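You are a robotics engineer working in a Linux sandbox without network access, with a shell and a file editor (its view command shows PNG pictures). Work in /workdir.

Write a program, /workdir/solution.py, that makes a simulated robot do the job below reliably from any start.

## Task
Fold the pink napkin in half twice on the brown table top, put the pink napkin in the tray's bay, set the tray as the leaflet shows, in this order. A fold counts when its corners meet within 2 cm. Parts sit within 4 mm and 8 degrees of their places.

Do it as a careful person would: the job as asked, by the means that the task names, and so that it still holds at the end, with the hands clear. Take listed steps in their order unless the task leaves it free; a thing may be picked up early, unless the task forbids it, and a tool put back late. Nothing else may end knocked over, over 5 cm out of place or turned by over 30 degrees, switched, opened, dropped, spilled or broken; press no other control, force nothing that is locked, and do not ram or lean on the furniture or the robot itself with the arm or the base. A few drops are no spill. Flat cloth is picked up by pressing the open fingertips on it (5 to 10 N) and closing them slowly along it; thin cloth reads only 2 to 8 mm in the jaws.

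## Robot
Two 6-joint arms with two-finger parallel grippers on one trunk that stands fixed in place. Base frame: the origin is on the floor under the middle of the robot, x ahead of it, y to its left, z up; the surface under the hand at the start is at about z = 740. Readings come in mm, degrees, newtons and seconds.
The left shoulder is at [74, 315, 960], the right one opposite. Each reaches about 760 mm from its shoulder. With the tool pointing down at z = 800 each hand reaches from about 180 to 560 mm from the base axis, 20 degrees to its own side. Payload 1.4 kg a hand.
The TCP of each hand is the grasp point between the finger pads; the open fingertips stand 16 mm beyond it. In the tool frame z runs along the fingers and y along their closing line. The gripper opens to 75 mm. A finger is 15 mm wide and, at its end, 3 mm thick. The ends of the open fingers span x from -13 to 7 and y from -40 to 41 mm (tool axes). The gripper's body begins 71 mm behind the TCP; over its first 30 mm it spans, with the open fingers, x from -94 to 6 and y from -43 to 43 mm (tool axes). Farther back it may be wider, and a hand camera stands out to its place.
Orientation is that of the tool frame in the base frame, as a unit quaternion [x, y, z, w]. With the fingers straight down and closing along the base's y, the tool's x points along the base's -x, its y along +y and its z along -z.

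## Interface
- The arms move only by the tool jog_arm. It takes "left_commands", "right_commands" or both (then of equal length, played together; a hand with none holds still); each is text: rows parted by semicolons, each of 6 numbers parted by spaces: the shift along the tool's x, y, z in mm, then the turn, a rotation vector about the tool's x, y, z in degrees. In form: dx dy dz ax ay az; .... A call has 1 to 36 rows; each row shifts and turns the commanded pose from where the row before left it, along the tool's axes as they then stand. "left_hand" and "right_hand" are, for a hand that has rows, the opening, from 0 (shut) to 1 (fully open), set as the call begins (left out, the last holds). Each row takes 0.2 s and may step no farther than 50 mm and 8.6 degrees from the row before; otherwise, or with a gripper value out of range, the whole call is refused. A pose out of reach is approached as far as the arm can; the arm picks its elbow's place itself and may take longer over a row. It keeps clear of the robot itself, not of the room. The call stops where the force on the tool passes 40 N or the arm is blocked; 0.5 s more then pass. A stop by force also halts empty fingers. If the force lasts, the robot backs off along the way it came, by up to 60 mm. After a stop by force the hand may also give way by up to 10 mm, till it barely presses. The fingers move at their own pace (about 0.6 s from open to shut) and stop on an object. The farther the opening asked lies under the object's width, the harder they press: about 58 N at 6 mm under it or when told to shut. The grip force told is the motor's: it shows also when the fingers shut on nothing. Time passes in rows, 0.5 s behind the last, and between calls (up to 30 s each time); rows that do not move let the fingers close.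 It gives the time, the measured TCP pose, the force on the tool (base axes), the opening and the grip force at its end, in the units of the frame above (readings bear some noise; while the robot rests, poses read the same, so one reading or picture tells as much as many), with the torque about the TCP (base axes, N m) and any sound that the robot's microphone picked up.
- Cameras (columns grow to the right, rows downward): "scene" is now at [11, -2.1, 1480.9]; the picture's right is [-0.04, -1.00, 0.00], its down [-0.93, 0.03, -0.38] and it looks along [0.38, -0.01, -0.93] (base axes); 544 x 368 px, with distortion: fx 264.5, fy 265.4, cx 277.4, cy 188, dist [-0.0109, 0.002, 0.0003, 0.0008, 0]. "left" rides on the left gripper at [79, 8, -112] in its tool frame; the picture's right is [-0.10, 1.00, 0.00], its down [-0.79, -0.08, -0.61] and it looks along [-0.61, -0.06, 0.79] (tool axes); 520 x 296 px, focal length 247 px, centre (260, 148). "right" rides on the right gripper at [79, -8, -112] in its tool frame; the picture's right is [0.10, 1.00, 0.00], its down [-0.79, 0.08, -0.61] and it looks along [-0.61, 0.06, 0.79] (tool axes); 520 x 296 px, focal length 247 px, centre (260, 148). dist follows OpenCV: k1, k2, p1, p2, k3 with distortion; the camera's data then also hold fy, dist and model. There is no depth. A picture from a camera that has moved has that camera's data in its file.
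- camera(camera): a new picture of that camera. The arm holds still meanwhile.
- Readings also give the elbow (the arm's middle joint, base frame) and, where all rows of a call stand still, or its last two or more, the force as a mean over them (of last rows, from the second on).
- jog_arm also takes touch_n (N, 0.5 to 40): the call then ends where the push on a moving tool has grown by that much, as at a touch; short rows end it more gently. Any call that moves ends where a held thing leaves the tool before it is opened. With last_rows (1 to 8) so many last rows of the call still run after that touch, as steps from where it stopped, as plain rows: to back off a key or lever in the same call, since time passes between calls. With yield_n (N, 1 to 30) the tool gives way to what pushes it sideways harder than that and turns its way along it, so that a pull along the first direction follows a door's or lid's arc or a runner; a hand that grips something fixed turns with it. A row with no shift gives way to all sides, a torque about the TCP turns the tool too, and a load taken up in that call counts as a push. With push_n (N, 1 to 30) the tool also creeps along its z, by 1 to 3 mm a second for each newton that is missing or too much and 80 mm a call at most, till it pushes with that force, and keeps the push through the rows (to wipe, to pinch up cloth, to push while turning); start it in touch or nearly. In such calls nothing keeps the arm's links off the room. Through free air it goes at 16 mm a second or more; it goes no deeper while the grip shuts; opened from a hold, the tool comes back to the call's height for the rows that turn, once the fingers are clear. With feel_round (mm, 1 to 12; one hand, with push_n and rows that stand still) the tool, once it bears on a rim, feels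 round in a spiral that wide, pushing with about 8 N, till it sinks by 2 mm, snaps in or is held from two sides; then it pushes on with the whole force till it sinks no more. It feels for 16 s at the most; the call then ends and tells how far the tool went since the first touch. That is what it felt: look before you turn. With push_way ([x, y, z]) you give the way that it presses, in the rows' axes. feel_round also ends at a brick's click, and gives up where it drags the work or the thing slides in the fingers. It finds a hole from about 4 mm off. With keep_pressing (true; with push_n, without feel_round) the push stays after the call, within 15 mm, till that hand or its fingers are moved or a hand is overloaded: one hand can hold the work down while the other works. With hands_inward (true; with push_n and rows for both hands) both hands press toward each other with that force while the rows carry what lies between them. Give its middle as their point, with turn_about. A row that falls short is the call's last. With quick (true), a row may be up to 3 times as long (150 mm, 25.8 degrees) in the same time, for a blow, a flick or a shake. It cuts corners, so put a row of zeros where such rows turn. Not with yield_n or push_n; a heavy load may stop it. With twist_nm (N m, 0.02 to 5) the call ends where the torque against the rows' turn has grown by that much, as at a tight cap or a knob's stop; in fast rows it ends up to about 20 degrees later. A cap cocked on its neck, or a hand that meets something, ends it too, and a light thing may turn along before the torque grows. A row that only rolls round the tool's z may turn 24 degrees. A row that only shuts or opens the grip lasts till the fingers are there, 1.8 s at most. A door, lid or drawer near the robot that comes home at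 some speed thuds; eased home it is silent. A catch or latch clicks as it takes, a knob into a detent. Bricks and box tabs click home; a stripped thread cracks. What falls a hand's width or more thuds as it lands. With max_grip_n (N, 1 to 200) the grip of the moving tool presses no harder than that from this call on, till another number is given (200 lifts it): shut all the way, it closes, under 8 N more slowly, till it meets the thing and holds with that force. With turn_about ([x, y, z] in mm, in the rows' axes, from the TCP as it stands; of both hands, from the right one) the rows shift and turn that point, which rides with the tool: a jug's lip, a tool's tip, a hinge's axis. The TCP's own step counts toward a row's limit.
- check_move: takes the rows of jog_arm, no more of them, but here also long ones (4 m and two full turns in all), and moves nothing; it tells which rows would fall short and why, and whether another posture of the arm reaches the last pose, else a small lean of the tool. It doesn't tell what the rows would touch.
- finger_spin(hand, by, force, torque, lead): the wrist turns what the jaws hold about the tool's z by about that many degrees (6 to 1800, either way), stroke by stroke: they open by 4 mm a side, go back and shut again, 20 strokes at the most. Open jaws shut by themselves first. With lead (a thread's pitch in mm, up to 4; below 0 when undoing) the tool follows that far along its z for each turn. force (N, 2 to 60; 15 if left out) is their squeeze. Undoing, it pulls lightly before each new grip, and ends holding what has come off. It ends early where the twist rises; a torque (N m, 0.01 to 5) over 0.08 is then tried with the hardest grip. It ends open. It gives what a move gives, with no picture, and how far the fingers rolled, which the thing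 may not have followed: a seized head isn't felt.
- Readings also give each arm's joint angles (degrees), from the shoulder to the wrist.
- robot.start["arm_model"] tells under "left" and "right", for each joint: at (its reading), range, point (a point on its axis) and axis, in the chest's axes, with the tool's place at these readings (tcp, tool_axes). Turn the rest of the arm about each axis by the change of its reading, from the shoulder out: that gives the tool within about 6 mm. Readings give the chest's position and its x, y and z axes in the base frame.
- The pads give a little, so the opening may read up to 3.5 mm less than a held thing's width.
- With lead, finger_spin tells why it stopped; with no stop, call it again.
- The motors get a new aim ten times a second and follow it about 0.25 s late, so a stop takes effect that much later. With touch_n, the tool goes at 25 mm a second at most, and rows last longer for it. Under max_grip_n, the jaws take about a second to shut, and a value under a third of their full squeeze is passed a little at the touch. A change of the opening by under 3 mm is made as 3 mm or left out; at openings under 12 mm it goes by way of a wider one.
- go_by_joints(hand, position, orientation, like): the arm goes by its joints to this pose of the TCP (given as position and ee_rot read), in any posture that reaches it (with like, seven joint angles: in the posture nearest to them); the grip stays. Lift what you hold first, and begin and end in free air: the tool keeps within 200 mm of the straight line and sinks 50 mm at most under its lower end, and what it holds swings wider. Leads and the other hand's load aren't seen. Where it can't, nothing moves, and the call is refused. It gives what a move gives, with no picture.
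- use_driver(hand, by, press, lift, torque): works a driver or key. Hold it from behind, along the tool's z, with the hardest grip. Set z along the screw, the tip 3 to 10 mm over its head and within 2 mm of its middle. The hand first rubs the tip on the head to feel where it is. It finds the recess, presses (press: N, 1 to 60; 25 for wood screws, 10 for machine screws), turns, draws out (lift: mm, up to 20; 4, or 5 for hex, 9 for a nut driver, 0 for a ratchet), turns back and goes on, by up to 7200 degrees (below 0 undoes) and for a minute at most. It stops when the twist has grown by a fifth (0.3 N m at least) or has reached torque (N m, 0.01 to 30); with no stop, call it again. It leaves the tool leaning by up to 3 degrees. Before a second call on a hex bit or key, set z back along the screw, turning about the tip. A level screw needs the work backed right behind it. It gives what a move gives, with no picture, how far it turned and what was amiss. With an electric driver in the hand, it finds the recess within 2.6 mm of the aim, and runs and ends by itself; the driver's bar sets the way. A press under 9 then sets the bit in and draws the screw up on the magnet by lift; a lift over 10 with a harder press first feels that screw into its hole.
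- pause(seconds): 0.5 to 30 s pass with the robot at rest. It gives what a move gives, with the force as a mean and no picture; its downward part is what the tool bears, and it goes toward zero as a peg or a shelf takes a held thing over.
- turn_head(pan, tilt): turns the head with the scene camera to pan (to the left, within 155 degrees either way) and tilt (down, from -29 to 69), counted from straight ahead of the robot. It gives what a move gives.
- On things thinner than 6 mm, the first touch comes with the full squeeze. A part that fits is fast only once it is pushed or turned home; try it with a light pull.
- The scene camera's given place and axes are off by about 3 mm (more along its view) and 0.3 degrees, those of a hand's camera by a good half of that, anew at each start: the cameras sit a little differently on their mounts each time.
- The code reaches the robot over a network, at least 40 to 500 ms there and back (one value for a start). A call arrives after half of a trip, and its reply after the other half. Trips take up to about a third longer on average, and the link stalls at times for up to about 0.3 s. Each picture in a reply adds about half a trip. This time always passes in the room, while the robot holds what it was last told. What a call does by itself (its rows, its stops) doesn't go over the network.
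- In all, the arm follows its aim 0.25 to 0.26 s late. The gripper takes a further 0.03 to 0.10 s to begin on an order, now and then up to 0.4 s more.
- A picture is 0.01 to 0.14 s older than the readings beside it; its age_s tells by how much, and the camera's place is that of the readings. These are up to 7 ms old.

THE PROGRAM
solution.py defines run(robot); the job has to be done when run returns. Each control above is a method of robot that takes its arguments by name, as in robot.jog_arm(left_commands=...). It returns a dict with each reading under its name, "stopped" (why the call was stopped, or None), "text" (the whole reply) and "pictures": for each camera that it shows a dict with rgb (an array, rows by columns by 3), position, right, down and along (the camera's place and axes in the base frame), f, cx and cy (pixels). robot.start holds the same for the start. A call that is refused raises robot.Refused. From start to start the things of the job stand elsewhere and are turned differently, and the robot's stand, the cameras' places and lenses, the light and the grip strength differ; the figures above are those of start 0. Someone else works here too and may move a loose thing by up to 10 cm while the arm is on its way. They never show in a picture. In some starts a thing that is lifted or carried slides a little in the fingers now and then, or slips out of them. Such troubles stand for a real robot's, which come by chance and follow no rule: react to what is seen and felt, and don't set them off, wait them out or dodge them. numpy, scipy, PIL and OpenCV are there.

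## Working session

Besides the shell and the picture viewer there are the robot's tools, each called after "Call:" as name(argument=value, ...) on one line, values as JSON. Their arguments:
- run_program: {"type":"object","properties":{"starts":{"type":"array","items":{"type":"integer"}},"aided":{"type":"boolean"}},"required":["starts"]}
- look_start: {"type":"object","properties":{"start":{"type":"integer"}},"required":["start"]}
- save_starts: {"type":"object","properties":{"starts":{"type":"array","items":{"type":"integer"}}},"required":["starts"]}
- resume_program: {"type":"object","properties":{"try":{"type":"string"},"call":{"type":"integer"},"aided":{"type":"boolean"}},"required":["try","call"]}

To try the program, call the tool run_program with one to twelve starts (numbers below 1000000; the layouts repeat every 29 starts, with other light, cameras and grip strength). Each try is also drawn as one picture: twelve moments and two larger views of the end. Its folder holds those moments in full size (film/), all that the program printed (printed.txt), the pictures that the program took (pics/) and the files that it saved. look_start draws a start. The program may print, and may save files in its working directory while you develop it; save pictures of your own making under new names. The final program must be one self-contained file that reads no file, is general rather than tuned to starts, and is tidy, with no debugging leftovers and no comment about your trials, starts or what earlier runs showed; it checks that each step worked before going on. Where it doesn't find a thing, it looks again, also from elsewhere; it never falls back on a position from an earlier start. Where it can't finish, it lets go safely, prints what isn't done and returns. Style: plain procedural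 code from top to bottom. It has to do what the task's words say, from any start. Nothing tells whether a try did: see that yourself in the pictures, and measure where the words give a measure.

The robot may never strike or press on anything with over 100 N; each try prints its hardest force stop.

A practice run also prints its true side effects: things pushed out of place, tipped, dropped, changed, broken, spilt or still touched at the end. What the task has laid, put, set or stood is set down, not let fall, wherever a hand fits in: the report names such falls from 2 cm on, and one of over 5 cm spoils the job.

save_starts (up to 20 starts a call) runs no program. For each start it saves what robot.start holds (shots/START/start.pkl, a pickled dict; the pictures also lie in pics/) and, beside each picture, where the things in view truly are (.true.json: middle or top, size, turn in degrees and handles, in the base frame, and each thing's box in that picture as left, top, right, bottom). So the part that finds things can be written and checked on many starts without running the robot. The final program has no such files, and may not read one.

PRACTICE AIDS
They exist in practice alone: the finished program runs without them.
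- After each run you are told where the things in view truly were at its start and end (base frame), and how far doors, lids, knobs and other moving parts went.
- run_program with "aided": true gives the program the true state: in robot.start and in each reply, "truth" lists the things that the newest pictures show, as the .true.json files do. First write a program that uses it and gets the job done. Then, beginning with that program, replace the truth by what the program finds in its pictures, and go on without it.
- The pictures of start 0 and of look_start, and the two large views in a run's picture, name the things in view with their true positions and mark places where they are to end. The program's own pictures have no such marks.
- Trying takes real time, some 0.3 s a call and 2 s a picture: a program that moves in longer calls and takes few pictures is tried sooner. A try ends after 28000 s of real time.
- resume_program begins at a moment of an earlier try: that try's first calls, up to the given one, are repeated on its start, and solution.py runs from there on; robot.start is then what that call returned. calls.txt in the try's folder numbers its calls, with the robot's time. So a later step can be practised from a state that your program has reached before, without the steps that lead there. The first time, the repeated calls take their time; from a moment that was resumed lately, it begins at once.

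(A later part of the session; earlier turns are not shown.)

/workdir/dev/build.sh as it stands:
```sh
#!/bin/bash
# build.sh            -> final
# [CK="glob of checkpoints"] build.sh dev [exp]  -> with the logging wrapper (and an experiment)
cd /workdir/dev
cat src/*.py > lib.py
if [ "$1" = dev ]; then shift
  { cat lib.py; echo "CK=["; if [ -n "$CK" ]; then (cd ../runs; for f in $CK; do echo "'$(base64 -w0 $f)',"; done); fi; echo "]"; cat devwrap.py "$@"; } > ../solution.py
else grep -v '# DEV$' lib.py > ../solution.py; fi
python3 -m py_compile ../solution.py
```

```bash
cd /workdir/dev; cat src/34_find.py src/36_things.py src/38_survey.py
```

```text
# ---------------------------------------------------------------- table, leaflet and tray

def cells(low, high, size):
    """The middles of a grid on the table, indexed by x and y."""
    x, y = np.meshgrid(*(np.arange(a, b + 0.01, size) for a, b in zip(low, high)), indexing='ij')
    return np.dstack([x, y, np.full_like(x, TABLE)])


def match_shape(view, image, height, shape, yaws):
    """The level pose at which the image is highest within a shape and lowest around it."""
    grid, patch = cells((100, -750), (1060, 750), 4), cells((-280, -280), (280, 280), 4)
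    photo = sample(image, project(view, grid + height * UP), float(np.median(image)))
    found = []
    for yaw in yaws:
        inside, outside = shape(*np.moveaxis(carried(turn(Z, -yaw), patch)[..., :2], -1, 0))
        score = cv2.filter2D(photo, -1, inside / inside.sum() - outside / outside.sum())
        score = score[40:-40, 40:-100]
        found.append((score.max(), yaw, grid[40:-40, 40:-100].reshape(-1, 3)[score.argmax()]))
    score, yaw, point = max(found, key=lambda entry: entry[0])
    return shift(point) @ turn(Z, yaw), score


def find_table(view, warmth):
    """The middle of the table's top. Its front face shows as well, which adds a little to it."""
    grid = cells((40, -1000), (1240, 1000), 4)
    beyond = (abs(cells(-TABLE_HALF - 20, TABLE_HALF + 20, 4)[..., :2]) - TABLE_HALF).max(-1)
    inside, outside = (beyond < 0) & (beyond > -24), beyond > 0
    photo = sample(warmth, project(view, grid), float(np.median(warmth)))
    score = cv2.filter2D(photo, -1, inside / inside.sum() - outside / outside.sum(),
                         borderType=cv2.BORDER_REPLICATE)
    return grid.reshape(-1, 3)[score.argmax()] + [6, 0, 0]


def leaflet_shape(x, y):
    """The white foot of the leaflet, whose frame lies in the middle of its front edge."""
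    inside = (x > 0) & (x < 70) & (abs(y) < 205) & ((x < 20) | (abs(y) > 170))
    return inside, ((x < 0) & (x > -20) & (abs(y) < 210)) | ((x > 0) & (x < 70) & (abs(abs(y) - 255) < 25))


def tray_shape(x, y):
    beyond = np.maximum(abs(x) - TRAY_HALF[0], abs(y) - TRAY_HALF[1])
    hole = np.any([np.hypot(x - HOLE_X, y - at) < radius for at, radius in HOLES.values()], 0)
    return (beyond < 0) & ((beyond > -30) | (x > RAIL_FRONT)) & ~hole, ((beyond > 8) & (beyond < 32)) | hole


def rail_edges():
    """Points on the edges of the rail's top in the tray's frame, and the way into the wood."""
    around, across, along = level(np.arange(0, 360, 7.5)), np.linspace(-125, 125, 50), np.linspace(70, 135, 16)
    edges = [([HOLE_X, at, 0] + radius * around, around) for at, radius in HOLES.values()]
    edges += [(np.c_[0 * across + x, across, 0 * across], [way, 0, 0])
              for x, way in ((RAIL_FRONT, 1), (TRAY_HALF[0], -1))]
    edges += [(np.c_[along, 0 * along + side * TRAY_HALF[1], 0 * along], [0, -side, 0]) for side in (1, -1)]
    return (np.vstack([points for points, _ in edges]) + RAIL_TOP * UP,
            np.vstack([np.broadcast_to(way, points.shape) for points, way in edges]))


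def picture_normals(view, points, ways, tangents):
    """Unit vectors in the picture across an edge, toward the side that ways points to."""
    pixels = project(view, points)
    across = unit(project(view, points + 0.3 * tangents) - pixels)[..., ::-1] * [1, -1]
    return across * np.sign((across * (project(view, points + 0.3 * ways) - pixels)).sum(-1, keepdims=True))


def fit_tray(view, pose, blocked=None):
    """Refine the tray's pose by the edges of its rail. Also gives how many edge points agree."""
    points, ways = rail_edges()
    image = cv2.GaussianBlur(100 * np.log(view.rgb[..., :2].mean(-1) + 10), (0, 0), 0.7)
    spread, change = np.array([8, 8, 3, 0.7, 0.7, 3]), np.zeros(6)
    pivot = shift([HOLE_X, 0, RAIL_TOP])
    scale = view.focal[0] / norm(place_of(pose @ pivot) - place_of(view.pose))

    def moved(step):
        return pose @ pivot @ step_pose(step) @ inv(pivot)

    for reach in np.maximum(np.array([10, 7, 4, 2.5, 1.5]) * scale, 1.5):
        now = moved(change)
        spots, inward = carried(now, points), ways @ now[:3, :3].T
        normals = picture_normals(view, spots, inward, np.cross(inward, UP))
        found, steep = find_edges(view, image, project(view, spots), normals, reach, blocked)
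        good = steep > 2.5

        def misses(step):
            return ((project(view, carried(moved(step), points)) - found) * normals).sum(1)[good]

        change = least_squares(lambda step: soften(np.r_[misses(step), step / spread], reach / 5, 6), change).x
    return moved(change), int((abs(misses(change)) < 0.6).sum())


def levelled(pose):
    return shift([*place_of(pose)[:2], TABLE]) @ turn(Z, heading(pose[:3, 0]))


def find_fittings(view):
    """Table, leaflet and tray in a picture of the head camera."""
    red, blue, bright = np.moveaxis(tints(view), -1, 0)
    WORLD.table = find_table(view, np.clip(red, 0.05, 0.25) - 0.1 * np.clip(bright, 4.2, 5.2))
    WORLD.leaflet, white = match_shape(view, bright - 2 * abs(red), 0, leaflet_shape, range(-24, 25, 3))
    yellow = np.maximum(red / 2 - blue, np.median((red / 2 - blue)[80:180, 140:400]))
    tray, oak = match_shape(view, yellow + 0.1 * bright, 24, tray_shape, range(-24, 25, 3))
    tray, agree = fit_tray(view, tray)
    WORLD.tray = levelled(tray)
    dbg('fittings', WORLD.table, 'leaf', pose_step(WORLD.leaflet)[[0, 1, 5]], '%.2f' % white, 'tray', pose_step(WORLD.tray)[[0, 1, 5]], '%.2f' % oak, agree)  # DEV
    return agree > 100


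def find_hole(view, centre, radius):
    """Where the rim of a dark hole lies on the level of this point, and how much of it shows."""
    bright, around = cv2.GaussianBlur(view.rgb.mean(-1), (0, 0), 0.8), level(np.arange(0, 360, 3))

    def across_rim(image, centres, band):
        rings = radius + band * np.array([-1, 1])[:, None, None, None]
        return sample(image, project(view, centres[:, None] + rings * around), 1.0)

    centres = centre + cells((-18, -18), (18, 18), 1).reshape(-1, 3) - TABLE * UP
    inside, outside = np.log(across_rim(bright, centres, 1.3) + 10)
    rise = np.clip(outside - inside, -0.4, 0.4) * (across_rim(view.hidden, centres, 1.3).max(0) == 0)
    best = rise.sum(1).argmax()
    shown = rise[best] > 0.2
    centres = centres[best] + cells((-1.5, -1.5), (1.5, 1.5), 0.1).reshape(-1, 3) - TABLE * UP
    inside, outside = across_rim(bright, centres, 0.6)
    return centres[(outside - inside)[:, shown].sum(1).argmax()], shown.mean()


# ---------------------------------------------------------------- the round things' outlines

# Circles that show on a thing, besides its foot, as (height, radius). The first is its mouth.
RINGS = {'flute': [(118, 19.3)], 'sleeve': [(44, 27.5)], 'vase': [(84, 6.3)],
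         'bottle': [(184, 13.4), (130, 15.6)], 'rose': [(108, 16.5)], 'block': []}


def in_sight(view, points, but=None, also=()):
    """Whether nothing that stands on the table hides these points."""
    rays = points[:, None] + np.geomspace(3, 330, 26)[:, None] * unit(place_of(view.pose) - points)[:, None]
    gaps = [gap_to_thing(thing, rays) - 1 for thing in [*WORLD.things, *also] if thing is not but]
    behind = norm(rays - points[:, None], axis=-1) > norm(place_of(view.pose) - points, axis=-1)[:, None]
    return ((np.min(gaps + [gap_to_fittings(rays) + 1], 0) > 0) | behind).all(1)


def outline(view, kind, pose):
    """Points of a thing's contour in its own frame, the ways along it and out of it, and its mouth."""
    eye = place_of(inv(pose) @ view.pose)
    z = np.arange(3, height_of(kind) - 1, 2.5)[:, None]
    radius, slope = radius_at(kind, z), (radius_at(kind, z + 2) - radius_at(kind, z - 2)) / 4
    cosine = (radius - slope * (z - eye[2]))[:, 0] / norm(eye[:2])
    parts = []
    for side in (1, -1):
        out = level(heading(eye) + side * np.degrees(np.arccos(np.clip(cosine, -1, 1))))
        parts.append(np.c_[radius * out + z * UP, slope * out + UP, out, 0 * z][abs(cosine) < 0.95])
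    for index, (height, radius) in enumerate(RINGS[kind] + PROFILE[kind][:1]):
        out = level(np.linspace(0, 360, int(2.5 * radius + 12), endpoint=False))
        mouth = index == 0 and kind in ('flute', 'sleeve', 'vase')
        parts.append(np.c_[radius * out + height * UP, np.cross(UP, out), out, np.full(len(out), mouth)])
    parts = np.vstack(parts)
    rays = parts[:, None, :3] + np.geomspace(2, 150, 16)[:, None] * unit(eye - parts[:, :3])[:, None]
    parts = parts[(gap_to_thing(Record(kind=kind, pose=np.eye(4)), rays) > -0.3).all(1)]
    return parts[:, :3], parts[:, 3:6], parts[:, 6:9], parts[:, 9] > 0


def colour_planes(view, blur):
    """The picture as planes in which a change of hue counts more than one of brightness."""
    logs = 100 * np.log(cv2.GaussianBlur(view.rgb, (0, 0), blur) + 15)
    return logs - 0.6 * logs.mean(-1, keepdims=True)


def edge_field(view, blur):
    """For each pixel, the doubled direction across its edge, as long as the edge is clear."""
    down, right = np.gradient(colour_planes(view, blur) * blur ** 0.8, axis=(0, 1))
    xx, yy, xy = ((a * b).sum(-1) for a, b in ((right, right), (down, down), (right, down)))
    return np.dstack([xx - yy, 2 * xy]) / (xx + yy + 9)[..., None] * ~view.hidden[..., None]


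def seen_outline(view, thing, pose):
    points, along, out, mouth = outline(view, thing.kind, pose)
    spots = carried(pose, points)
    seen = in_sight(view, spots, thing)
    normals = picture_normals(view, spots, out @ pose[:3, :3].T, along @ pose[:3, :3].T)
    return points[seen], normals[seen], mouth[seen]


def edge_scores(view, thing, pose, candidates, blur):
    """How well the picture's edges follow the outline at each of some poses that lie near one pose."""
    points, normals, mouth = seen_outline(view, thing, pose)
    if len(points) < 10:
        return np.zeros(len(candidates))
    doubled = np.c_[normals[:, 0] ** 2 - normals[:, 1] ** 2, 2 * normals.prod(1)]
    pixels = project(view, carried(candidates, points))
    scores = (sample(edge_field(view, blur), pixels) * doubled).sum(-1)
    if thing.kind != 'flute':
        own = np.max([likeness(view, colour) for colour, _, _ in BANDS[thing.kind]], 0) * ~view.hidden
        scores += (sample(own, pixels - 2 * normals) - sample(own, pixels + 2 * normals)) * ~mouth
    return scores @ (1.0 + mouth) / (len(points) + mouth.sum())


def nudged(pose, pivot, steps):
    """A pose turned and shifted in the frame of a pivot."""
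    return pivot @ step_pose(steps) @ inv(pivot) @ pose


def fit_thing(views, thing, pose, spread, pivot):
    """The pose near this one at which a thing's outline lies on the edges of all pictures.

    spread tells how far it may be off along and about the pivot's axes. Also gives the share of
    the outline in sight that does lie on edges, which is nan where too little is in sight.
    """
    spread, change, rng = np.asarray(spread, float), np.zeros(6), np.random.default_rng(0)
    scales = [view.focal[0] / norm(place_of(pivot - view.pose)) for view in views]
    for share in (1, 0.4, 0.15):
        steps = change + share * spread * rng.normal(0, 1, (1500, 6)) * (np.arange(1500) > 0)[:, None]
        score = np.mean([edge_scores(view, thing, nudged(pose, pivot, change), nudged(pose, pivot, steps),
                                     np.clip(0.22 * share * spread[:3].max() * scale, 0.8, 3.5))
                         for view, scale in zip(views, scales)], 0)
        change = steps[(score - 0.006 * ((steps / spread) ** 2).sum(1)).argmax()]
    for reach in (2.0, 1.2, 0.8):
        now, marks = nudged(pose, pivot, change), []
        for view, scale in zip(views, scales):
            points, normals, mouth = seen_outline(view, thing, now)
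            if len(points):
                pixels, image = project(view, carried(now, points)), colour_planes(view, 0.7)
                found, steep = find_edges(view, image, pixels, normals, max(reach * scale, 1.5), rising=mouth)
                free = sample(view.hidden, pixels[None], 1.0)[0] == 0
                marks.append((view, points[free], normals[free], found[free], np.minimum(steep / 6, 1)[free]))

        def misses(step):
            return np.concatenate([[]] + [
                ((project(view, carried(nudged(pose, pivot, step), points)) - found) * normals).sum(1) * weight
                for view, points, normals, found, weight in marks])

        change = least_squares(lambda step: soften(np.r_[misses(step), 1.5 * step / spread], 0.6, 6), change).x
    weights = np.concatenate([[]] + [mark[-1] for mark in marks])
    agree = ((abs(misses(change)) < 0.9 * weights) & (weights > 0.35)).sum()
    return nudged(pose, pivot, change), agree / len(weights) if len(weights) > 25 else np.nan


# ---------------------------------------------------------------- finding the things

# Coloured bands of the things: the tints against the table's, and from what height to what height.
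BANDS = {'bottle': [((-0.44, -0.04, -0.38), 50, 122), ((0.11, -0.3, 0.0), 138, 182)],
         'sleeve': [((0.33, -0.04, -0.3), 30, 44)],
         'vase': [((-0.29, 0.22, 0.15), 12, 78)],
         'block': [((0.04, -0.18, 0.25), 25, 43)],
         'flute': [((-0.21, 0.16, -0.55), 118, 118)],
         'rose': [((0.55, 0.2, -0.15), 106, 110), ((-0.3, -0.03, -0.15), 4, 90)]}
LYING_BANDS = {**BANDS, 'sleeve': [((0.25, -0.04, 0.0), 8, 40)],
               'flute': [((-0.15, 0.09, 0.47), 12, 106)]}
KINDS = ('bottle', 'sleeve', 'vase', 'block', 'flute', 'flute', 'rose')


def table_cells(size):
    return cells(WORLD.table[:2] - TABLE_HALF + 12, WORLD.table[:2] + TABLE_HALF - 12, size).reshape(-1, 3)


def likeness(view, colour):
    """How much each pixel has this colour, from 0 for the table's own colour to 1."""
    if not hasattr(view, 'tints'):
        spots = table_cells(12)
        pixels = project(view, spots[gap_to_fittings(spots + 5 * UP) > 10])[None]
        bare = sample(view.hidden | napkin_mask(view), pixels, 1.0)[0] == 0
        view.tints = tints(view)
        if bare.sum() > 12:
            WORLD.wood[view.camera] = np.median(sample(view.tints, pixels)[0][bare], 0)
        view.tints -= WORLD.wood.get(view.camera, WORLD.wood['scene'])
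    weights = np.array([1, 1, 0.3])
    return np.clip(1.2 - 1.3 * norm((view.tints - colour) * weights, axis=-1) / norm(colour * weights), 0, 1)


def colour_scores(views, kind, poses):
    """How well the pictures show a thing's colours at each pose, and other colours beside it."""
    axes, total = poses[:, None, :3, 2], 0
    bands = (BANDS if poses[0, 2, 2] > 0.8 else LYING_BANDS)[kind]
    for colour, low, high in bands:
        z = np.linspace(low, high, int((high - low) / 16) + 1 + (high > low))[:, None]
        middles, radius, found, seen = place_of(poses)[:, None] + z * axes, radius_at(kind, z), 0, 0
        for view in views:
            side = unit(np.cross(axes, place_of(view.pose) - middles))
            ways = np.array([0 * side, side, -side, np.cross(side, axes), np.cross(axes, side)])
            inside = project(view, middles + 0.55 * radius * ways)
            beside = project(view, middles + (radius + 7) * ways[1:3])
            image = likeness(view, colour) * ~view.hidden
            weight = 1 - sample(view.hidden, inside, 1.0).mean(0)
            found += (sample(image, inside).mean(0) - 0.8 * weight * sample(image, beside).mean(0)).mean(1)
            seen += weight.mean(1)
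        total += found / (seen + 0.3)
    return total / len(bands)


def lying_pose(kind, point, yaw, along=0.5):
    """A thing on its side with its top toward a heading and this share of its length over a point."""
    slope = {'rose': 7.0, 'flute': 3.0}.get(kind, 0.0)
    rest = 9.5 if kind == 'rose' else max(radius for _, radius in PROFILE[kind])
    middle = point + (0.5 - along) * height_of(kind) * level(yaw) + rest * UP
    return shift(middle) @ turn(Z, yaw) @ turn(Y, 90 - slope) @ shift([0, 0, -height_of(kind) / 2])


def table_top(view):
    """The view with the leaflet and all that lies beyond the table masked."""
    pixels = np.dstack(np.indices(view.hidden.shape)[::-1])
    board = carried(WORLD.leaflet @ turn(Y, 36), np.array(list(product((0, 40), (-215, 215), (0, 335)))))
    beyond = gap_to_edge(on_plane(view, pixels, TABLE)) < 4
    return Record(**{**vars(view), 'hidden': view.hidden | beyond | covered(view, [board], 2)})


def lying_candidates(views, kind, spots):
    """Poses on the side that have the first coloured band where that colour shows most."""
    colour, low, high = LYING_BANDS[kind][0]
    along = (low + high) / 2 / height_of(kind)
    lifted = spots + radius_at(kind, (low + high) / 2) * UP
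    shown = sum(sample(likeness(view, colour) * ~view.hidden, project(view, lifted)) for view in views)
    spots = spots[np.argsort(-shown)[:250]]
    return np.concatenate([lying_pose(kind, spots, yaw, along) for yaw in np.arange(0.0, 360, 6)])


def surface_points(thing):
    heights = np.linspace(0, height_of(thing.kind), int(height_of(thing.kind) / 12) + 2)[:, None, None]
    return carried(thing.pose, radius_at(thing.kind, heights) * level(np.arange(0, 360, 30)) + heights * UP)


def hide(view, things):
    """The view with these things masked."""
    slices = [rings[k:k + 2].reshape(-1, 3) for rings in map(surface_points, things) for k in range(len(rings) - 1)]
    return Record(**{**vars(view), 'hidden': view.hidden | covered(view, slices, 1)})


def middle_of(thing):
    return place_of(thing.pose @ shift([0, 0, height_of(thing.kind) / 2]))


def upright(thing):
    return thing.pose[2, 2] > 0.8


def loose_things():
    return [thing for thing in WORLD.things if thing.seat is None]


def forget(thing):
    WORLD.things = [other for other in WORLD.things if other is not thing]


def refit(views, thing, off=7):
    """Fit a thing that rests on the table or, less evenly, on the tray. Gives how well its outline agrees."""
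    rough = ground_at(surface_points(thing)).any()
    spread = [off, off, 2 + 4 * rough, 0.5 + 4 * rough, 0.5 + 4 * rough, 0.5 if upright(thing) else 5]
    pose, agree = fit_thing(views, thing, thing.pose, spread, shift(middle_of(thing)))
    if agree > 0.3:
        thing.pose = pose
    return agree


def is_clear(thing):
    """Whether both its colours and its outline speak for a thing that has been found."""
    return thing.kind == 'block' or (thing.agree > 0.28 and thing.score + thing.agree > 0.68)


def search(views, kind, spots):
    """The thing that the pictures show best. One that has been upset may lie on its side."""
    choices = [] if kind == 'rose' else [(views, shift(spots))]
    if kind == 'rose' or (WORLD.surveyed and kind != 'block'):
        tops = [table_top(view) for view in views]
        choices.append((tops, lying_candidates(tops, kind, spots)))
    found = []
    for pictures, poses in choices:
        scores = colour_scores(pictures, kind, poses)
        for _ in range(3):
            pose = poses[scores.argmax()]
            for angle in (0, 180) if kind in ('flute', 'sleeve') and pose[2, 2] < 0.8 else (0,):
                thing = Record(kind=kind, pose=pose, score=scores.max(), seat=None, shown=0)
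                thing.pose = nudged(pose, shift(middle_of(thing)), np.array([0.0, 0, 0, 0, 0, angle]))
                thing.agree = 0 if kind == 'block' else np.nan_to_num(refit(views, thing))
                found.append(thing)
            if any(map(is_clear, found)):
                break
            scores[norm(place_of(poses - pose), axis=1) < 50] = 0
    return max(found, key=lambda thing: thing.score + thing.agree)


def find_things(views, known):
    """Add what is missing to the things known, the clearest first. Gives whether all were clearly seen."""
    WORLD.things, kinds, views = list(known), list(KINDS), [hide(view, known) for view in views]
    for thing in known:
        kinds.remove(thing.kind)
    for kind in kinds:
        spots = table_cells(4)
        if WORLD.surveyed and kind != 'block':
            spots += ground_at(spots)[:, None] * UP
        above = spots + (20 if WORLD.surveyed else 10) * UP
        gaps = [gap_to_fittings(above)] + [gap_to_thing(thing, above) for thing in WORLD.things]
        thing = search(views, kind, spots[np.min(gaps, 0) > (-4 if kind == 'rose' else 4)])
        if thing.score > 0.18 and thing.score + thing.agree > 0.4:
            WORLD.things.append(thing)
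            views = [hide(view, [thing]) for view in views]
    return len(WORLD.things) == len(KINDS) and all(map(is_clear, WORLD.things[len(known):]))


def showing(view, thing):
    """How well a picture shows a thing at or just beside its place."""
    beside = cells((-8, -8), (8, 8), 4).reshape(-1, 3) - TABLE * UP
    return colour_scores([view], thing.kind, shift(beside) @ thing.pose).max()


def find_tray_again(scene):
    tray, agree = fit_tray(scene, WORLD.tray, hide(scene, WORLD.things).hidden)
    if agree > 70:
        WORLD.tray = levelled(tray)
    else:
        find_fittings(scene)
    for thing in WORLD.things:
        if thing.seat is not None:
            thing.pose = WORLD.tray @ thing.seat


def tours(known):
    """Lists of (target, yaw, pitch) for closer looks: at what has been found anew, then all over."""
    if known and len(WORLD.things) == len(KINDS):
        yield [(middle_of(thing), yaw, pitch) for thing in WORLD.things[len(known):]
               for yaw, pitch in ((0, -10), (50, 25), (-50, 25))]
    for stops in (((-250, 355, 0, -10), (0, 335, 0, 0), (-170, 5, 0, 0)),
                  ((-130, 315, 50, 20), (-130, 235, -50, 20)),
                  ((-100, -250, 0, 10), (-100, -350, 45, 25))):
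        yield [(WORLD.table + [x, y, 30], yaw, pitch) for x, y, yaw, pitch in stops]


def survey(anew=False):
    """Look whether all stands where it was, and find what does not from several sides."""
    park_both()
    scene = look('scene')
    find_tray_again(scene)
    doubted = [kind for kind in KINDS if anew and (kind != 'block' or not WORLD.surveyed)]
    known = [thing for thing in WORLD.things if thing.seat is not None
             or (thing.kind not in doubted and showing(scene, thing) > 0.5 * thing.shown - 0.05)]
    if len(known) < len(KINDS):
        dbg('survey lost', *['%s %.2f/%.2f' % (t.kind[:2], showing(scene, t), t.shown) for t in WORLD.things if known and not any(t is k for k in known)])  # DEV
        views = [scene]
        find_things(views, known)
        for tour in tours(known):
            for target, yaw, pitch in tour:
                hand = 'left' if target[1] > WORLD.table[1] - 150 else 'right'
                views += filter(None, [peek(hand, target, yaw, pitch, distance=400, slant=24)])
            park_both()
            if find_things(views, known):
                break
        tell_things()  # DEV
    WORLD.surveyed = True
    for thing in WORLD.things:
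        thing.shown = showing(scene, thing)
```

```bash
cd /workdir/dev; ./build.sh; cp -r src src_084; cp ../solution.py final_084.txt; grep -n -E "DEV|dbg|r4\(|peep|tell_|checkpoint|open\(|pickle|truth|traceback" ../solution.py; python3 -m pyflakes ../solution.py 2>&1 | head; wc -l ../solution.py; python3 - <<'E'
import ast,builtins
t=ast.parse(open('/workdir/solution.py').read())
defs=set(dir(builtins))
for n in ast.walk(t):
    if isinstance(n,(ast.FunctionDef,ast.ClassDef)): defs.add(n.name)
    if isinstance(n,ast.Name) and isinstance(n.ctx,ast.Store): defs.add(n.id)
    if isinstance(n,ast.arg): defs.add(n.arg)
    if isinstance(n,ast.alias): defs.add((n.asname or n.name).split('.')[0])
    if isinstance(n,ast.ExceptHandler) and n.name: defs.add(n.name)
loads={n.id for n in ast.walk(t) if isinstance(n,ast.Name) and isinstance(n.ctx,ast.Load)}
print('undefined',loads-defs)
top={n.name for n in t.body if isinstance(n,(ast.FunctionDef,ast.ClassDef))}|{x.id for n in t.body if isinstance(n,ast.Assign) for g in n.targets for x in ast.walk(g) if isinstance(x,ast.Name)}
print('unused',top-loads)
E
ls ../runs | sed 's/.*start//' | sort -n | uniq | tail -5
```

```text
python3.13: No module named pyflakes
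2216 ../solution.py
undefined set()
unused set()
540
542
544
547
548
```

Call:
run_program(starts=[552,553,555,557,559,560,562,564,565,566,567,570])

```text
start 552: the program ran to its end; ended at 1655 s after 821 calls; force stops 0; side effects: none; picture: runs/084_start552/film.png
truly, at the start (base frame, mm): pink napkin middle [391.0, -7.0, 740.0], its own corners [[236.0, 171.0, 741.0], [216.0, -152.0, 741.0], [538.0, -177.0, 742.0], [556.0, 145.0, 746.0]], 100% lying open; brown table top top [540.0, 0.0, 740.0], turned -90.0 degrees; tray's bay top [315.0, -325.0, 748.0], turned -90.0 degrees; toasting flute middle [230.0, 414.0, 799.0], turned 43.0 degrees; copper bottle sleeve middle [201.0, 209.0, 762.0], turned -179.0 degrees; slim vase middle [594.0, 345.0, 782.0], turned -37.0 degrees; toasting flute middle [472.0, 445.0, 799.0], turned 22.0 degrees; small sparkling wine bottle middle [278.0, 215.0, 832.0], turned -94.0 degrees; silk rose middle [205.0, 303.0, 749.0], turned 112.0 degrees; rose block middle [360.0, 385.0, 761.0], turned -90.0 degrees; oak toast tray middle [350.0, -325.0, 754.0], turned -90.0 degrees; leaflet middle [654.0, 77.0, 873.0], turned -88.0 degrees
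truly, at the end (base frame, mm): pink napkin middle [328.0, -341.0, 758.0], its own corners [[400.0, -251.0, 749.0], [408.0, -270.0, 749.0], [405.0, -277.0, 750.0], [345.0, -277.0, 749.0]], 25% lying open; brown table top top [540.0, 0.0, 740.0], turned -90.0 degrees; tray's bay top [315.0, -325.0, 748.0], turned -90.0 degrees; toasting flute middle [452.0, -223.0, 807.0], turned 149.0 degrees; copper bottle sleeve middle [452.0, -292.0, 770.0], turned 22.0 degrees; slim vase middle [453.0, -363.0, 790.0], turned -68.0 degrees; toasting flute middle [452.0, -427.0, 807.0], turned -12.0 degrees; small sparkling wine bottle middle [452.0, -292.0, 844.0], turned -164.0 degrees; silk rose middle [455.0, -362.0, 820.0], turned 77.0 degrees; rose block middle [360.0, 385.0, 761.0], turned -90.0 degrees; oak toast tray middle [350.0, -325.0, 754.0], turned -90.0 degrees
A mishap: the sleeve has slipped out.
A mishap: the fingers have missed the sleeve.

start 553: the program ran to its end; ended at 1594 s after 858 calls; force stops 0; side effects: none; picture: runs/084_start553/film.png
truly, at the start (base frame, mm): pink napkin middle [458.0, -47.0, 740.0], its own corners [[290.0, 119.0, 741.0], [295.0, -205.0, 741.0], [618.0, -205.0, 742.0], [613.0, 117.0, 741.0]], 100% lying open; brown table top top [640.0, -50.0, 740.0], turned -90.0 degrees; tray's bay top [415.0, -375.0, 748.0], turned -90.0 degrees; toasting flute middle [422.0, 195.0, 799.0], turned 22.0 degrees; copper bottle sleeve middle [312.0, 185.0, 762.0], turned -170.0 degrees; slim vase middle [331.0, 293.0, 782.0], turned 145.0 degrees; toasting flute middle [482.0, 460.0, 799.0], turned -135.0 degrees; small sparkling wine bottle middle [583.0, 229.0, 832.0], turned 134.0 degrees; silk rose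 middle [473.0, 407.0, 749.0], turned -99.0 degrees; rose block middle [460.0, 335.0, 761.0], turned -90.0 degrees; oak toast tray middle [450.0, -375.0, 754.0], turned -90.0 degrees
truly, at the end (base frame, mm): pink napkin middle [415.0, -382.0, 752.0], its own corners [[491.0, -307.0, 750.0], [491.0, -307.0, 751.0], [493.0, -307.0, 751.0], [491.0, -307.0, 749.0]], 26% lying open; brown table top top [640.0, -50.0, 740.0], turned -90.0 degrees; tray's bay top [415.0, -375.0, 748.0], turned -90.0 degrees; toasting flute middle [552.0, -273.0, 807.0], turned -116.0 degrees; copper bottle sleeve middle [552.0, -344.0, 770.0], turned 172.0 degrees; slim vase middle [553.0, -415.0, 790.0], turned -176.0 degrees; toasting flute middle [553.0, -477.0, 807.0], turned -168.0 degrees; small sparkling wine bottle middle [551.0, -343.0, 844.0], turned 49.0 degrees; silk rose middle [552.0, -414.0, 820.0], turned 114.0 degrees; rose block middle [460.0, 335.0, 761.0], turned -90.0 degrees; oak toast tray middle [450.0, -375.0, 754.0], turned -90.0 degrees
A mishap: the place for the flute is not to be seen.

start 555: the program ran to its end; ended at 1117 s after 506 calls; force stops 0; side effects: none; picture: runs/084_start555/film.png
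truly, at the start (base frame, mm): pink napkin middle [555.0, -9.0, 740.0], its own corners [[397.0, 166.0, 741.0], [383.0, -157.0, 741.0], [704.0, -176.0, 743.0], [719.0, 146.0, 741.0]], 100% lying open; brown table top top [690.0, 0.0, 740.0], turned -90.0 degrees; tray's bay top [465.0, -325.0, 748.0], turned -90.0 degrees; toasting flute middle [582.0, 306.0, 799.0], turned -46.0 degrees; copper bottle sleeve middle [384.0, 266.0, 762.0], turned -86.0 degrees; slim vase middle [430.0, 343.0, 782.0], turned -8.0 degrees; toasting flute middle [553.0, 214.0, 799.0], turned 30.0 degrees; small sparkling wine bottle middle [503.0, 307.0, 832.0], turned -79.0 degrees; silk rose middle [736.0, 367.0, 749.0], turned -60.0 degrees; rose block middle [510.0, 385.0, 761.0], turned -90.0 degrees; oak toast tray middle [500.0, -325.0, 754.0], turned -90.0 degrees
truly, at the end (base frame, mm): pink napkin middle [473.0, -332.0, 751.0], its own corners [[538.0, -245.0, 749.0], [542.0, -246.0, 749.0], [541.0, -251.0, 751.0], [542.0, -251.0, 749.0]], 27% lying open; brown table top top [690.0, 0.0, 740.0], turned -90.0 degrees; tray's bay top [465.0, -325.0, 748.0], turned -90.0 degrees; toasting flute middle [582.0, 306.0, 799.0], turned -46.0 degrees; copper bottle sleeve middle [601.0, -293.0, 770.0], turned -162.0 degrees; slim vase middle [602.0, -365.0, 790.0], turned -45.0 degrees; toasting flute middle [553.0, 214.0, 799.0], turned 30.0 degrees; small sparkling wine bottle middle [601.0, -293.0, 844.0], turned -158.0 degrees; silk rose middle [736.0, 367.0, 749.0], turned -60.0 degrees; rose block middle [510.0, 385.0, 761.0], turned -90.0 degrees; oak toast tray middle [500.0, -325.0, 754.0], turned -90.0 degrees
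A mishap: the sleeve has slipped out.
A mishap: the fingers have missed the sleeve.
A mishap: no hand can take the rose.
A mishap: no hand can take the rose.
A mishap: no hand can take the rose.
A mishap: no hand can take the rose.
A mishap: no hand can take the rose.
A mishap: no hand can take the rose.
A mishap: no hand can take the rose.
A mishap: no hand can take the rose.
Stopped, because no hand can take the rose. Not done: set the rose, set the flute, set the flute.

start 557: the program ran to its end; ended at 1297 s after 650 calls; force stops 1, the hardest at 40 N; side effects: none; picture: runs/084_start557/film.png
truly, at the start (base frame, mm): pink napkin middle [566.0, 45.0, 740.0], its own corners [[401.0, 214.0, 741.0], [400.0, -109.0, 741.0], [722.0, -116.0, 744.0], [724.0, 206.0, 741.0]], 100% lying open; brown table top top [690.0, 50.0, 740.0], turned -90.0 degrees; tray's bay top [465.0, -275.0, 748.0], turned -90.0 degrees; toasting flute middle [682.0, 405.0, 799.0], turned 106.0 degrees; copper bottle sleeve middle [443.0, 311.0, 762.0], turned 62.0 degrees; slim vase middle [442.0, 495.0, 782.0], turned -53.0 degrees; toasting flute middle [606.0, 280.0, 799.0], turned 132.0 degrees; small sparkling wine bottle middle [528.0, 261.0, 832.0], turned -83.0 degrees; silk rose middle [589.0, 500.0, 749.0], turned -17.0 degrees; oak toast tray middle [500.0, -275.0, 754.0], turned -90.0 degrees; rose block middle [510.0, 435.0, 761.0], turned -90.0 degrees
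truly, at the end (base frame, mm): pink napkin middle [468.0, -287.0, 751.0], its own corners [[537.0, -203.0, 750.0], [543.0, -207.0, 750.0], [544.0, -213.0, 751.0], [537.0, -207.0, 749.0]], 27% lying open; brown table top top [690.0, 50.0, 740.0], turned -90.0 degrees; tray's bay top [465.0, -275.0, 748.0], turned -90.0 degrees; toasting flute middle [602.0, -377.0, 807.0], turned 65.0 degrees; copper bottle sleeve middle [603.0, -244.0, 770.0], turned -33.0 degrees; slim vase middle [603.0, -314.0, 790.0], turned -64.0 degrees; toasting flute middle [602.0, -173.0, 807.0], turned 1.0 degrees; small sparkling wine bottle middle [603.0, -245.0, 844.0], turned -151.0 degrees; silk rose middle [602.0, -314.0, 820.0], turned 122.0 degrees; rose block middle [510.0, 435.0, 761.0], turned -90.0 degrees

start 559: the program ran to its end; ended at 1717 s after 755 calls; force stops 0; side effects: none; picture: runs/084_start559/film.png
truly, at the start (base frame, mm): pink napkin middle [530.0, -10.0, 740.0], its own corners [[373.0, 166.0, 741.0], [357.0, -157.0, 741.0], [678.0, -178.0, 743.0], [695.0, 144.0, 741.0]], 100% lying open; brown table top top [690.0, 0.0, 740.0], turned -90.0 degrees; tray's bay top [465.0, -325.0, 748.0], turned -90.0 degrees; toasting flute middle [579.0, 256.0, 799.0], turned -102.0 degrees; copper bottle sleeve middle [343.0, 218.0, 762.0], turned 179.0 degrees; slim vase middle [408.0, 386.0, 782.0], turned -73.0 degrees; toasting flute middle [441.0, 288.0, 799.0], turned -103.0 degrees; small sparkling wine bottle middle [749.0, 272.0, 832.0], turned -163.0 degrees; silk rose middle [669.0, 370.0, 749.0], turned -100.0 degrees; rose block middle [510.0, 385.0, 761.0], turned -90.0 degrees; oak toast tray middle [500.0, -325.0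, 754.0], turned -90.0 degrees
truly, at the end (base frame, mm): pink napkin middle [458.0, -340.0, 751.0], its own corners [[536.0, -262.0, 750.0], [531.0, -260.0, 750.0], [533.0, -265.0, 751.0], [535.0, -266.0, 749.0]], 27% lying open; brown table top top [690.0, 0.0, 740.0], turned -90.0 degrees; tray's bay top [465.0, -325.0, 748.0], turned -90.0 degrees; toasting flute middle [602.0, -223.0, 807.0], turned 114.0 degrees; copper bottle sleeve middle [602.0, -293.0, 770.0], turned 145.0 degrees; slim vase middle [603.0, -363.0, 790.0], turned -104.0 degrees; toasting flute middle [603.0, -427.0, 807.0], turned -125.0 degrees; small sparkling wine bottle middle [602.0, -292.0, 844.0], turned 138.0 degrees; silk rose middle [604.0, -362.0, 820.0], turned 121.0 degrees; rose block middle [510.0, 385.0, 761.0], turned -90.0 degrees; oak toast tray middle [500.0, -325.0, 754.0], turned -90.0 degrees
A mishap: the fingers have missed the rose.

start 560: the program ran to its end; ended at 1583 s after 755 calls; force stops 0; side effects: none; picture: runs/084_start560/film.png
truly, at the start (base frame, mm): pink napkin middle [475.0, -96.0, 740.0], its own corners [[310.0, 74.0, 741.0], [308.0, -250.0, 741.0], [631.0, -259.0, 742.0], [634.0, 65.0, 741.0]], 100% lying open; brown table top top [640.0, -100.0, 740.0], turned -90.0 degrees; tray's bay top [415.0, -425.0, 748.0], turned -90.0 degrees; toasting flute middle [535.0, 146.0, 799.0], turned -105.0 degrees; copper bottle sleeve middle [346.0, 203.0, 762.0], turned 100.0 degrees; slim vase middle [652.0, 219.0, 782.0], turned -82.0 degrees; toasting flute middle [363.0, 344.0, 799.0], turned -76.0 degrees; small sparkling wine bottle middle [621.0, 155.0, 832.0], turned 81.0 degrees; silk rose middle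 [398.0, 57.0, 750.0], turned -168.0 degrees; rose block middle [460.0, 285.0, 761.0], turned -90.0 degrees; oak toast tray middle [450.0, -425.0, 754.0], turned -90.0 degrees
truly, at the end (base frame, mm): pink napkin middle [421.0, -431.0, 755.0], its own corners [[512.0, -386.0, 753.0], [478.0, -380.0, 758.0], [513.0, -375.0, 752.0], [506.0, -386.0, 749.0]], 25% lying open; brown table top top [640.0, -100.0, 740.0], turned -90.0 degrees; tray's bay top [415.0, -425.0, 748.0], turned -90.0 degrees; toasting flute middle [552.0, -323.0, 807.0], turned 134.0 degrees; copper bottle sleeve middle [552.0, -393.0, 770.0], turned 48.0 degrees; slim vase middle [551.0, -465.0, 790.0], turned -94.0 degrees; toasting flute middle [552.0, -527.0, 807.0], turned -116.0 degrees; small sparkling wine bottle middle [551.0, -393.0, 844.0], turned 11.0 degrees; silk rose middle [552.0, -465.0, 820.0], turned 77.0 degrees; oak toast tray middle [450.0, -425.0, 754.0], turned -90.0 degrees; rose block middle [460.0, 285.0, 761.0], turned -90.0 degrees
A mishap: the fingers have missed the rose.

start 562: the program ran to its end; ended at 1264 s after 690 calls; force stops 0; side effects: none; picture: runs/084_start562/film.png
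truly, at the start (base frame, mm): pink napkin middle [425.0, 54.0, 740.0], its own corners [[260.0, 224.0, 741.0], [258.0, -100.0, 741.0], [581.0, -109.0, 742.0], [584.0, 215.0, 741.0]], 100% lying open; brown table top top [590.0, 50.0, 740.0], turned -90.0 degrees; tray's bay top [365.0, -275.0, 748.0], turned -90.0 degrees; toasting flute middle [357.0, 271.0, 799.0], turned -171.0 degrees; copper bottle sleeve middle [250.0, 291.0, 762.0], turned -137.0 degrees; slim vase middle [561.0, 456.0, 782.0], turned 146.0 degrees; toasting flute middle [517.0, 287.0, 799.0], turned 173.0 degrees; small sparkling wine bottle middle [326.0, 409.0, 832.0], turned -156.0 degrees; silk rose middle [501.0, 424.0, 749.0], turned 68.0 degrees; rose block middle [414.0, 376.0, 761.0], turned -85.0 degrees; oak toast tray middle [400.0, -275.0, 754.0], turned -90.0 degrees
truly, at the end (base frame, mm): pink napkin middle [365.0, -279.0, 752.0], its own corners [[447.0, -197.0, 749.0], [434.0, -207.0, 751.0], [440.0, -219.0, 752.0], [444.0, -194.0, 749.0]], 27% lying open; brown table top top [590.0, 50.0, 740.0], turned -90.0 degrees; tray's bay top [365.0, -275.0, 748.0], turned -90.0 degrees; toasting flute middle [502.0, -173.0, 807.0], turned 78.0 degrees; copper bottle sleeve middle [502.0, -244.0, 770.0], turned 79.0 degrees; slim vase middle [503.0, -313.0, 790.0], turned 96.0 degrees; toasting flute middle [504.0, -376.0, 807.0], turned 162.0 degrees; small sparkling wine bottle middle [501.0, -243.0, 844.0], turned 112.0 degrees; silk rose middle [501.0, -313.0, 820.0], turned 68.0 degrees; rose block middle [414.0, 376.0, 761.0], turned -85.0 degrees; oak toast tray middle [400.0, -275.0, 754.0], turned -90.0 degrees
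A mishap: the sleeve is not where it was.

start 564: the program ran to its end; ended at 1619 s after 711 calls; force stops 0; side effects: none; picture: runs/084_start564/film.png
truly, at the start (base frame, mm): pink napkin middle [444.0, -39.0, 740.0], its own corners [[278.0, 129.0, 741.0], [279.0, -194.0, 741.0], [601.0, -199.0, 743.0], [601.0, 123.0, 741.0]], 100% lying open; brown table top top [640.0, -50.0, 740.0], turned -90.0 degrees; tray's bay top [415.0, -375.0, 748.0], turned -90.0 degrees; toasting flute middle [445.0, 158.0, 799.0], turned 94.0 degrees; copper bottle sleeve middle [393.0, 252.0, 762.0], turned -13.0 degrees; slim vase middle [615.0, 168.0, 782.0], turned 174.0 degrees; toasting flute middle [484.0, 230.0, 799.0], turned -159.0 degrees; small sparkling wine bottle middle [342.0, 347.0, 832.0], turned -97.0 degrees; silk rose middle [518.0, 426.0, 749.0], turned 141.0 degrees; rose block middle [460.0, 335.0, 761.0], turned -90.0 degrees; oak toast tray middle [450.0, -375.0, 754.0], turned -90.0 degrees
truly, at the end (base frame, mm): pink napkin middle [425.0, -393.0, 752.0], its own corners [[497.0, -318.0, 750.0], [467.0, -299.0, 749.0], [505.0, -311.0, 750.0], [494.0, -305.0, 749.0]], 29% lying open; brown table top top [640.0, -50.0, 740.0], turned -90.0 degrees; tray's bay top [415.0, -375.0, 748.0], turned -90.0 degrees; toasting flute middle [552.0, -477.0, 807.0], turned 35.0 degrees; copper bottle sleeve middle [552.0, -343.0, 770.0], turned -81.0 degrees; slim vase middle [553.0, -413.0, 790.0], turned 132.0 degrees; toasting flute middle [552.0, -273.0, 807.0], turned 61.0 degrees; small sparkling wine bottle middle [553.0, -343.0, 844.0], turned 169.0 degrees; silk rose middle [551.0, -413.0, 820.0], turned 78.0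 degrees; rose block middle [460.0, 335.0, 761.0], turned -90.0 degrees; oak toast tray middle [450.0, -375.0, 754.0], turned -90.0 degrees
A mishap: the fingers have missed the sleeve.

start 565: the program ran to its end; ended at 1541 s after 831 calls; force stops 0; side effects: none; picture: runs/084_start565/film.png
truly, at the start (base frame, mm): pink napkin middle [525.0, -96.0, 740.0], its own corners [[360.0, 74.0, 741.0], [358.0, -250.0, 741.0], [681.0, -259.0, 742.0], [684.0, 65.0, 741.0]], 100% lying open; brown table top top [690.0, -100.0, 740.0], turned -90.0 degrees; tray's bay top [465.0, -425.0, 748.0], turned -90.0 degrees; toasting flute middle [362.0, 231.0, 799.0], turned 100.0 degrees; copper bottle sleeve middle [398.0, 328.0, 762.0], turned -61.0 degrees; slim vase middle [658.0, 325.0, 782.0], turned 38.0 degrees; toasting flute middle [516.0, 144.0, 799.0], turned 151.0 degrees; small sparkling wine bottle middle [661.0, 153.0, 832.0], turned 83.0 degrees; silk rose middle [381.0, 156.0, 749.0], turned 83.0 degrees; rose block middle [510.0, 285.0, 761.0], turned -90.0 degrees; oak toast tray middle [500.0, -425.0, 754.0], turned -90.0 degrees
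truly, at the end (base frame, mm): pink napkin middle [473.0, -438.0, 752.0], its own corners [[554.0, -366.0, 749.0], [554.0, -366.0, 750.0], [554.0, -368.0, 751.0], [556.0, -372.0, 749.0]], 26% lying open; brown table top top [690.0, -100.0, 740.0], turned -90.0 degrees; tray's bay top [465.0, -425.0, 748.0], turned -90.0 degrees; toasting flute middle [602.0, -323.0, 807.0], turned -27.0 degrees; copper bottle sleeve middle [601.0, -392.0, 770.0], turned -124.0 degrees; slim vase middle [601.0, -464.0, 790.0], turned 3.0 degrees; toasting flute middle [602.0, -527.0, 807.0], turned 104.0 degrees; small sparkling wine bottle middle [601.0, -392.0, 844.0], turned 11.0 degrees; silk rose middle [601.0, -465.0, 820.0], turned 120.0 degrees; oak toast tray middle [500.0, -425.0, 754.0], turned -90.0 degrees; rose block middle [510.0, 285.0, 761.0], turned -90.0 degrees
A mishap: the sleeve has slipped out.

start 566: the program ran to its end; ended at 1384 s after 723 calls; force stops 0; side effects: none; picture: runs/084_start566/film.png
truly, at the start (base frame, mm): pink napkin middle [361.0, 5.0, 740.0], its own corners [[197.0, 175.0, 741.0], [194.0, -148.0, 741.0], [516.0, -157.0, 743.0], [520.0, 165.0, 741.0]], 100% lying open; brown table top top [540.0, 0.0, 740.0], turned -90.0 degrees; tray's bay top [315.0, -325.0, 748.0], turned -90.0 degrees; toasting flute middle [244.0, 355.0, 799.0], turned 104.0 degrees; copper bottle sleeve middle [554.0, 282.0, 762.0], turned -42.0 degrees; slim vase middle [324.0, 476.0, 782.0], turned 150.0 degrees; toasting flute middle [456.0, 219.0, 799.0], turned 84.0 degrees; small sparkling wine bottle middle [300.0, 249.0, 832.0], turned -19.0 degrees; silk rose middle [528.0, 417.0, 749.0], turned 31.0 degrees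; oak toast tray middle [350.0, -325.0, 754.0], turned -90.0 degrees; rose block middle [360.0, 385.0, 761.0], turned -90.0 degrees
truly, at the end (base frame, mm): pink napkin middle [322.0, -335.0, 752.0], its own corners [[393.0, -239.0, 750.0], [394.0, -263.0, 751.0], [398.0, -272.0, 751.0], [391.0, -248.0, 749.0]], 27% lying open; brown table top top [540.0, 0.0, 740.0], turned -90.0 degrees; tray's bay top [315.0, -325.0, 748.0], turned -90.0 degrees; toasting flute middle [452.0, -427.0, 807.0], turned 8.0 degrees; copper bottle sleeve middle [452.0, -293.0, 770.0], turned 162.0 degrees; slim vase middle [453.0, -363.0, 790.0], turned 135.0 degrees; toasting flute middle [452.0, -223.0, 807.0], turned -48.0 degrees; small sparkling wine bottle middle [453.0, -294.0, 844.0], turned -102.0 degrees; silk rose middle [452.0, -364.0, 820.0], turned 78.0 degrees; rose block middle [360.0, 385.0, 761.0], turned -90.0 degrees; oak toast tray middle [350.0, -325.0, 754.0], turned -90.0 degrees

start 567: the program ran to its end; ended at 1602 s after 808 calls; force stops 0; side effects: none; picture: runs/084_start567/film.png
truly, at the start (base frame, mm): pink napkin middle [525.0, 4.0, 740.0], its own corners [[360.0, 174.0, 741.0], [358.0, -150.0, 741.0], [681.0, -159.0, 742.0], [684.0, 165.0, 741.0]], 100% lying open; brown table top top [690.0, 0.0, 740.0], turned -90.0 degrees; tray's bay top [465.0, -325.0, 748.0], turned -90.0 degrees; toasting flute middle [453.0, 302.0, 799.0], turned 121.0 degrees; copper bottle sleeve middle [668.0, 258.0, 762.0], turned -72.0 degrees; slim vase middle [411.0, 373.0, 782.0], turned -29.0 degrees; toasting flute middle [364.0, 223.0, 799.0], turned -146.0 degrees; small sparkling wine bottle middle [758.0, 259.0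, 832.0], turned 18.0 degrees; silk rose middle [532.0, 156.0, 750.0], turned 134.0 degrees; rose block middle [510.0, 385.0, 761.0], turned -90.0 degrees; oak toast tray middle [500.0, -325.0, 754.0], turned -90.0 degrees
truly, at the end (base frame, mm): pink napkin middle [473.0, -333.0, 751.0], its own corners [[548.0, -251.0, 750.0], [542.0, -249.0, 750.0], [541.0, -254.0, 751.0], [545.0, -254.0, 749.0]], 27% lying open; brown table top top [690.0, 0.0, 740.0], turned -90.0 degrees; tray's bay top [465.0, -325.0, 748.0], turned -90.0 degrees; toasting flute middle [602.0, -427.0, 807.0], turned 97.0 degrees; copper bottle sleeve middle [602.0, -293.0, 770.0], turned -155.0 degrees; slim vase middle [603.0, -365.0, 790.0], turned -13.0 degrees; toasting flute middle [602.0, -223.0, 807.0], turned 3.0 degrees; small sparkling wine bottle middle [603.0, -294.0, 844.0], turned -62.0 degrees; silk rose middle [602.0, -366.0, 820.0], turned 77.0 degrees; rose block middle [510.0, 385.0, 761.0], turned -90.0 degrees; oak toast tray middle [500.0, -325.0, 754.0], turned -90.0 degrees
A mishap: the fingers have missed the sleeve.
A mishap: the flute has slipped out.

start 570: the program ran to its end; ended at 1519 s after 768 calls; force stops 0; side effects: none; picture: runs/084_start570/film.png
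truly, at the start (base frame, mm): pink napkin middle [399.0, -110.0, 740.0], its own corners [[238.0, 63.0, 741.0], [229.0, -260.0, 741.0], [551.0, -275.0, 742.0], [561.0, 47.0, 741.0]], 100% lying open; brown table top top [590.0, -100.0, 740.0], turned -90.0 degrees; tray's bay top [365.0, -425.0, 748.0], turned -90.0 degrees; toasting flute middle [309.0, 113.0, 799.0], turned 35.0 degrees; copper bottle sleeve middle [695.0, 143.0, 762.0], turned -71.0 degrees; slim vase middle [494.0, 233.0, 782.0], turned 52.0 degrees; toasting flute middle [458.0, 368.0, 799.0], turned -93.0 degrees; small sparkling wine bottle middle [363.0, 192.0, 832.0], turned 88.0 degrees; silk rose middle [379.0, 351.0, 750.0], turned 76.0 degrees; rose block middle [388.0, 309.0, 761.0], turned -87.0 degrees; oak toast tray middle [400.0, -425.0, 754.0], turned -90.0 degrees
truly, at the end (base frame, mm): pink napkin middle [373.0, -439.0, 752.0], its own corners [[453.0, -367.0, 750.0], [454.0, -363.0, 751.0], [454.0, -368.0, 752.0], [450.0, -371.0, 749.0]], 26% lying open; brown table top top [590.0, -100.0, 740.0], turned -90.0 degrees; tray's bay top [365.0, -425.0, 748.0], turned -90.0 degrees; toasting flute middle [502.0, -323.0, 807.0], turned 136.0 degrees; copper bottle sleeve middle [502.0, -393.0, 770.0], turned -137.0 degrees; slim vase middle [501.0, -464.0, 790.0], turned 41.0 degrees; toasting flute middle [503.0, -527.0, 807.0], turned -129.0 degrees; small sparkling wine bottle middle [502.0, -392.0, 844.0], turned 34.0 degrees; silk rose middle [502.0, -465.0, 820.0], turned 122.0 degrees; oak toast tray middle [400.0, -425.0, 754.0], turned -90.0 degrees; rose block middle [388.0, 308.0, 761.0], turned -87.0 degrees
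A mishap: the flute has slipped out.
A mishap: the flute has slipped out.
```

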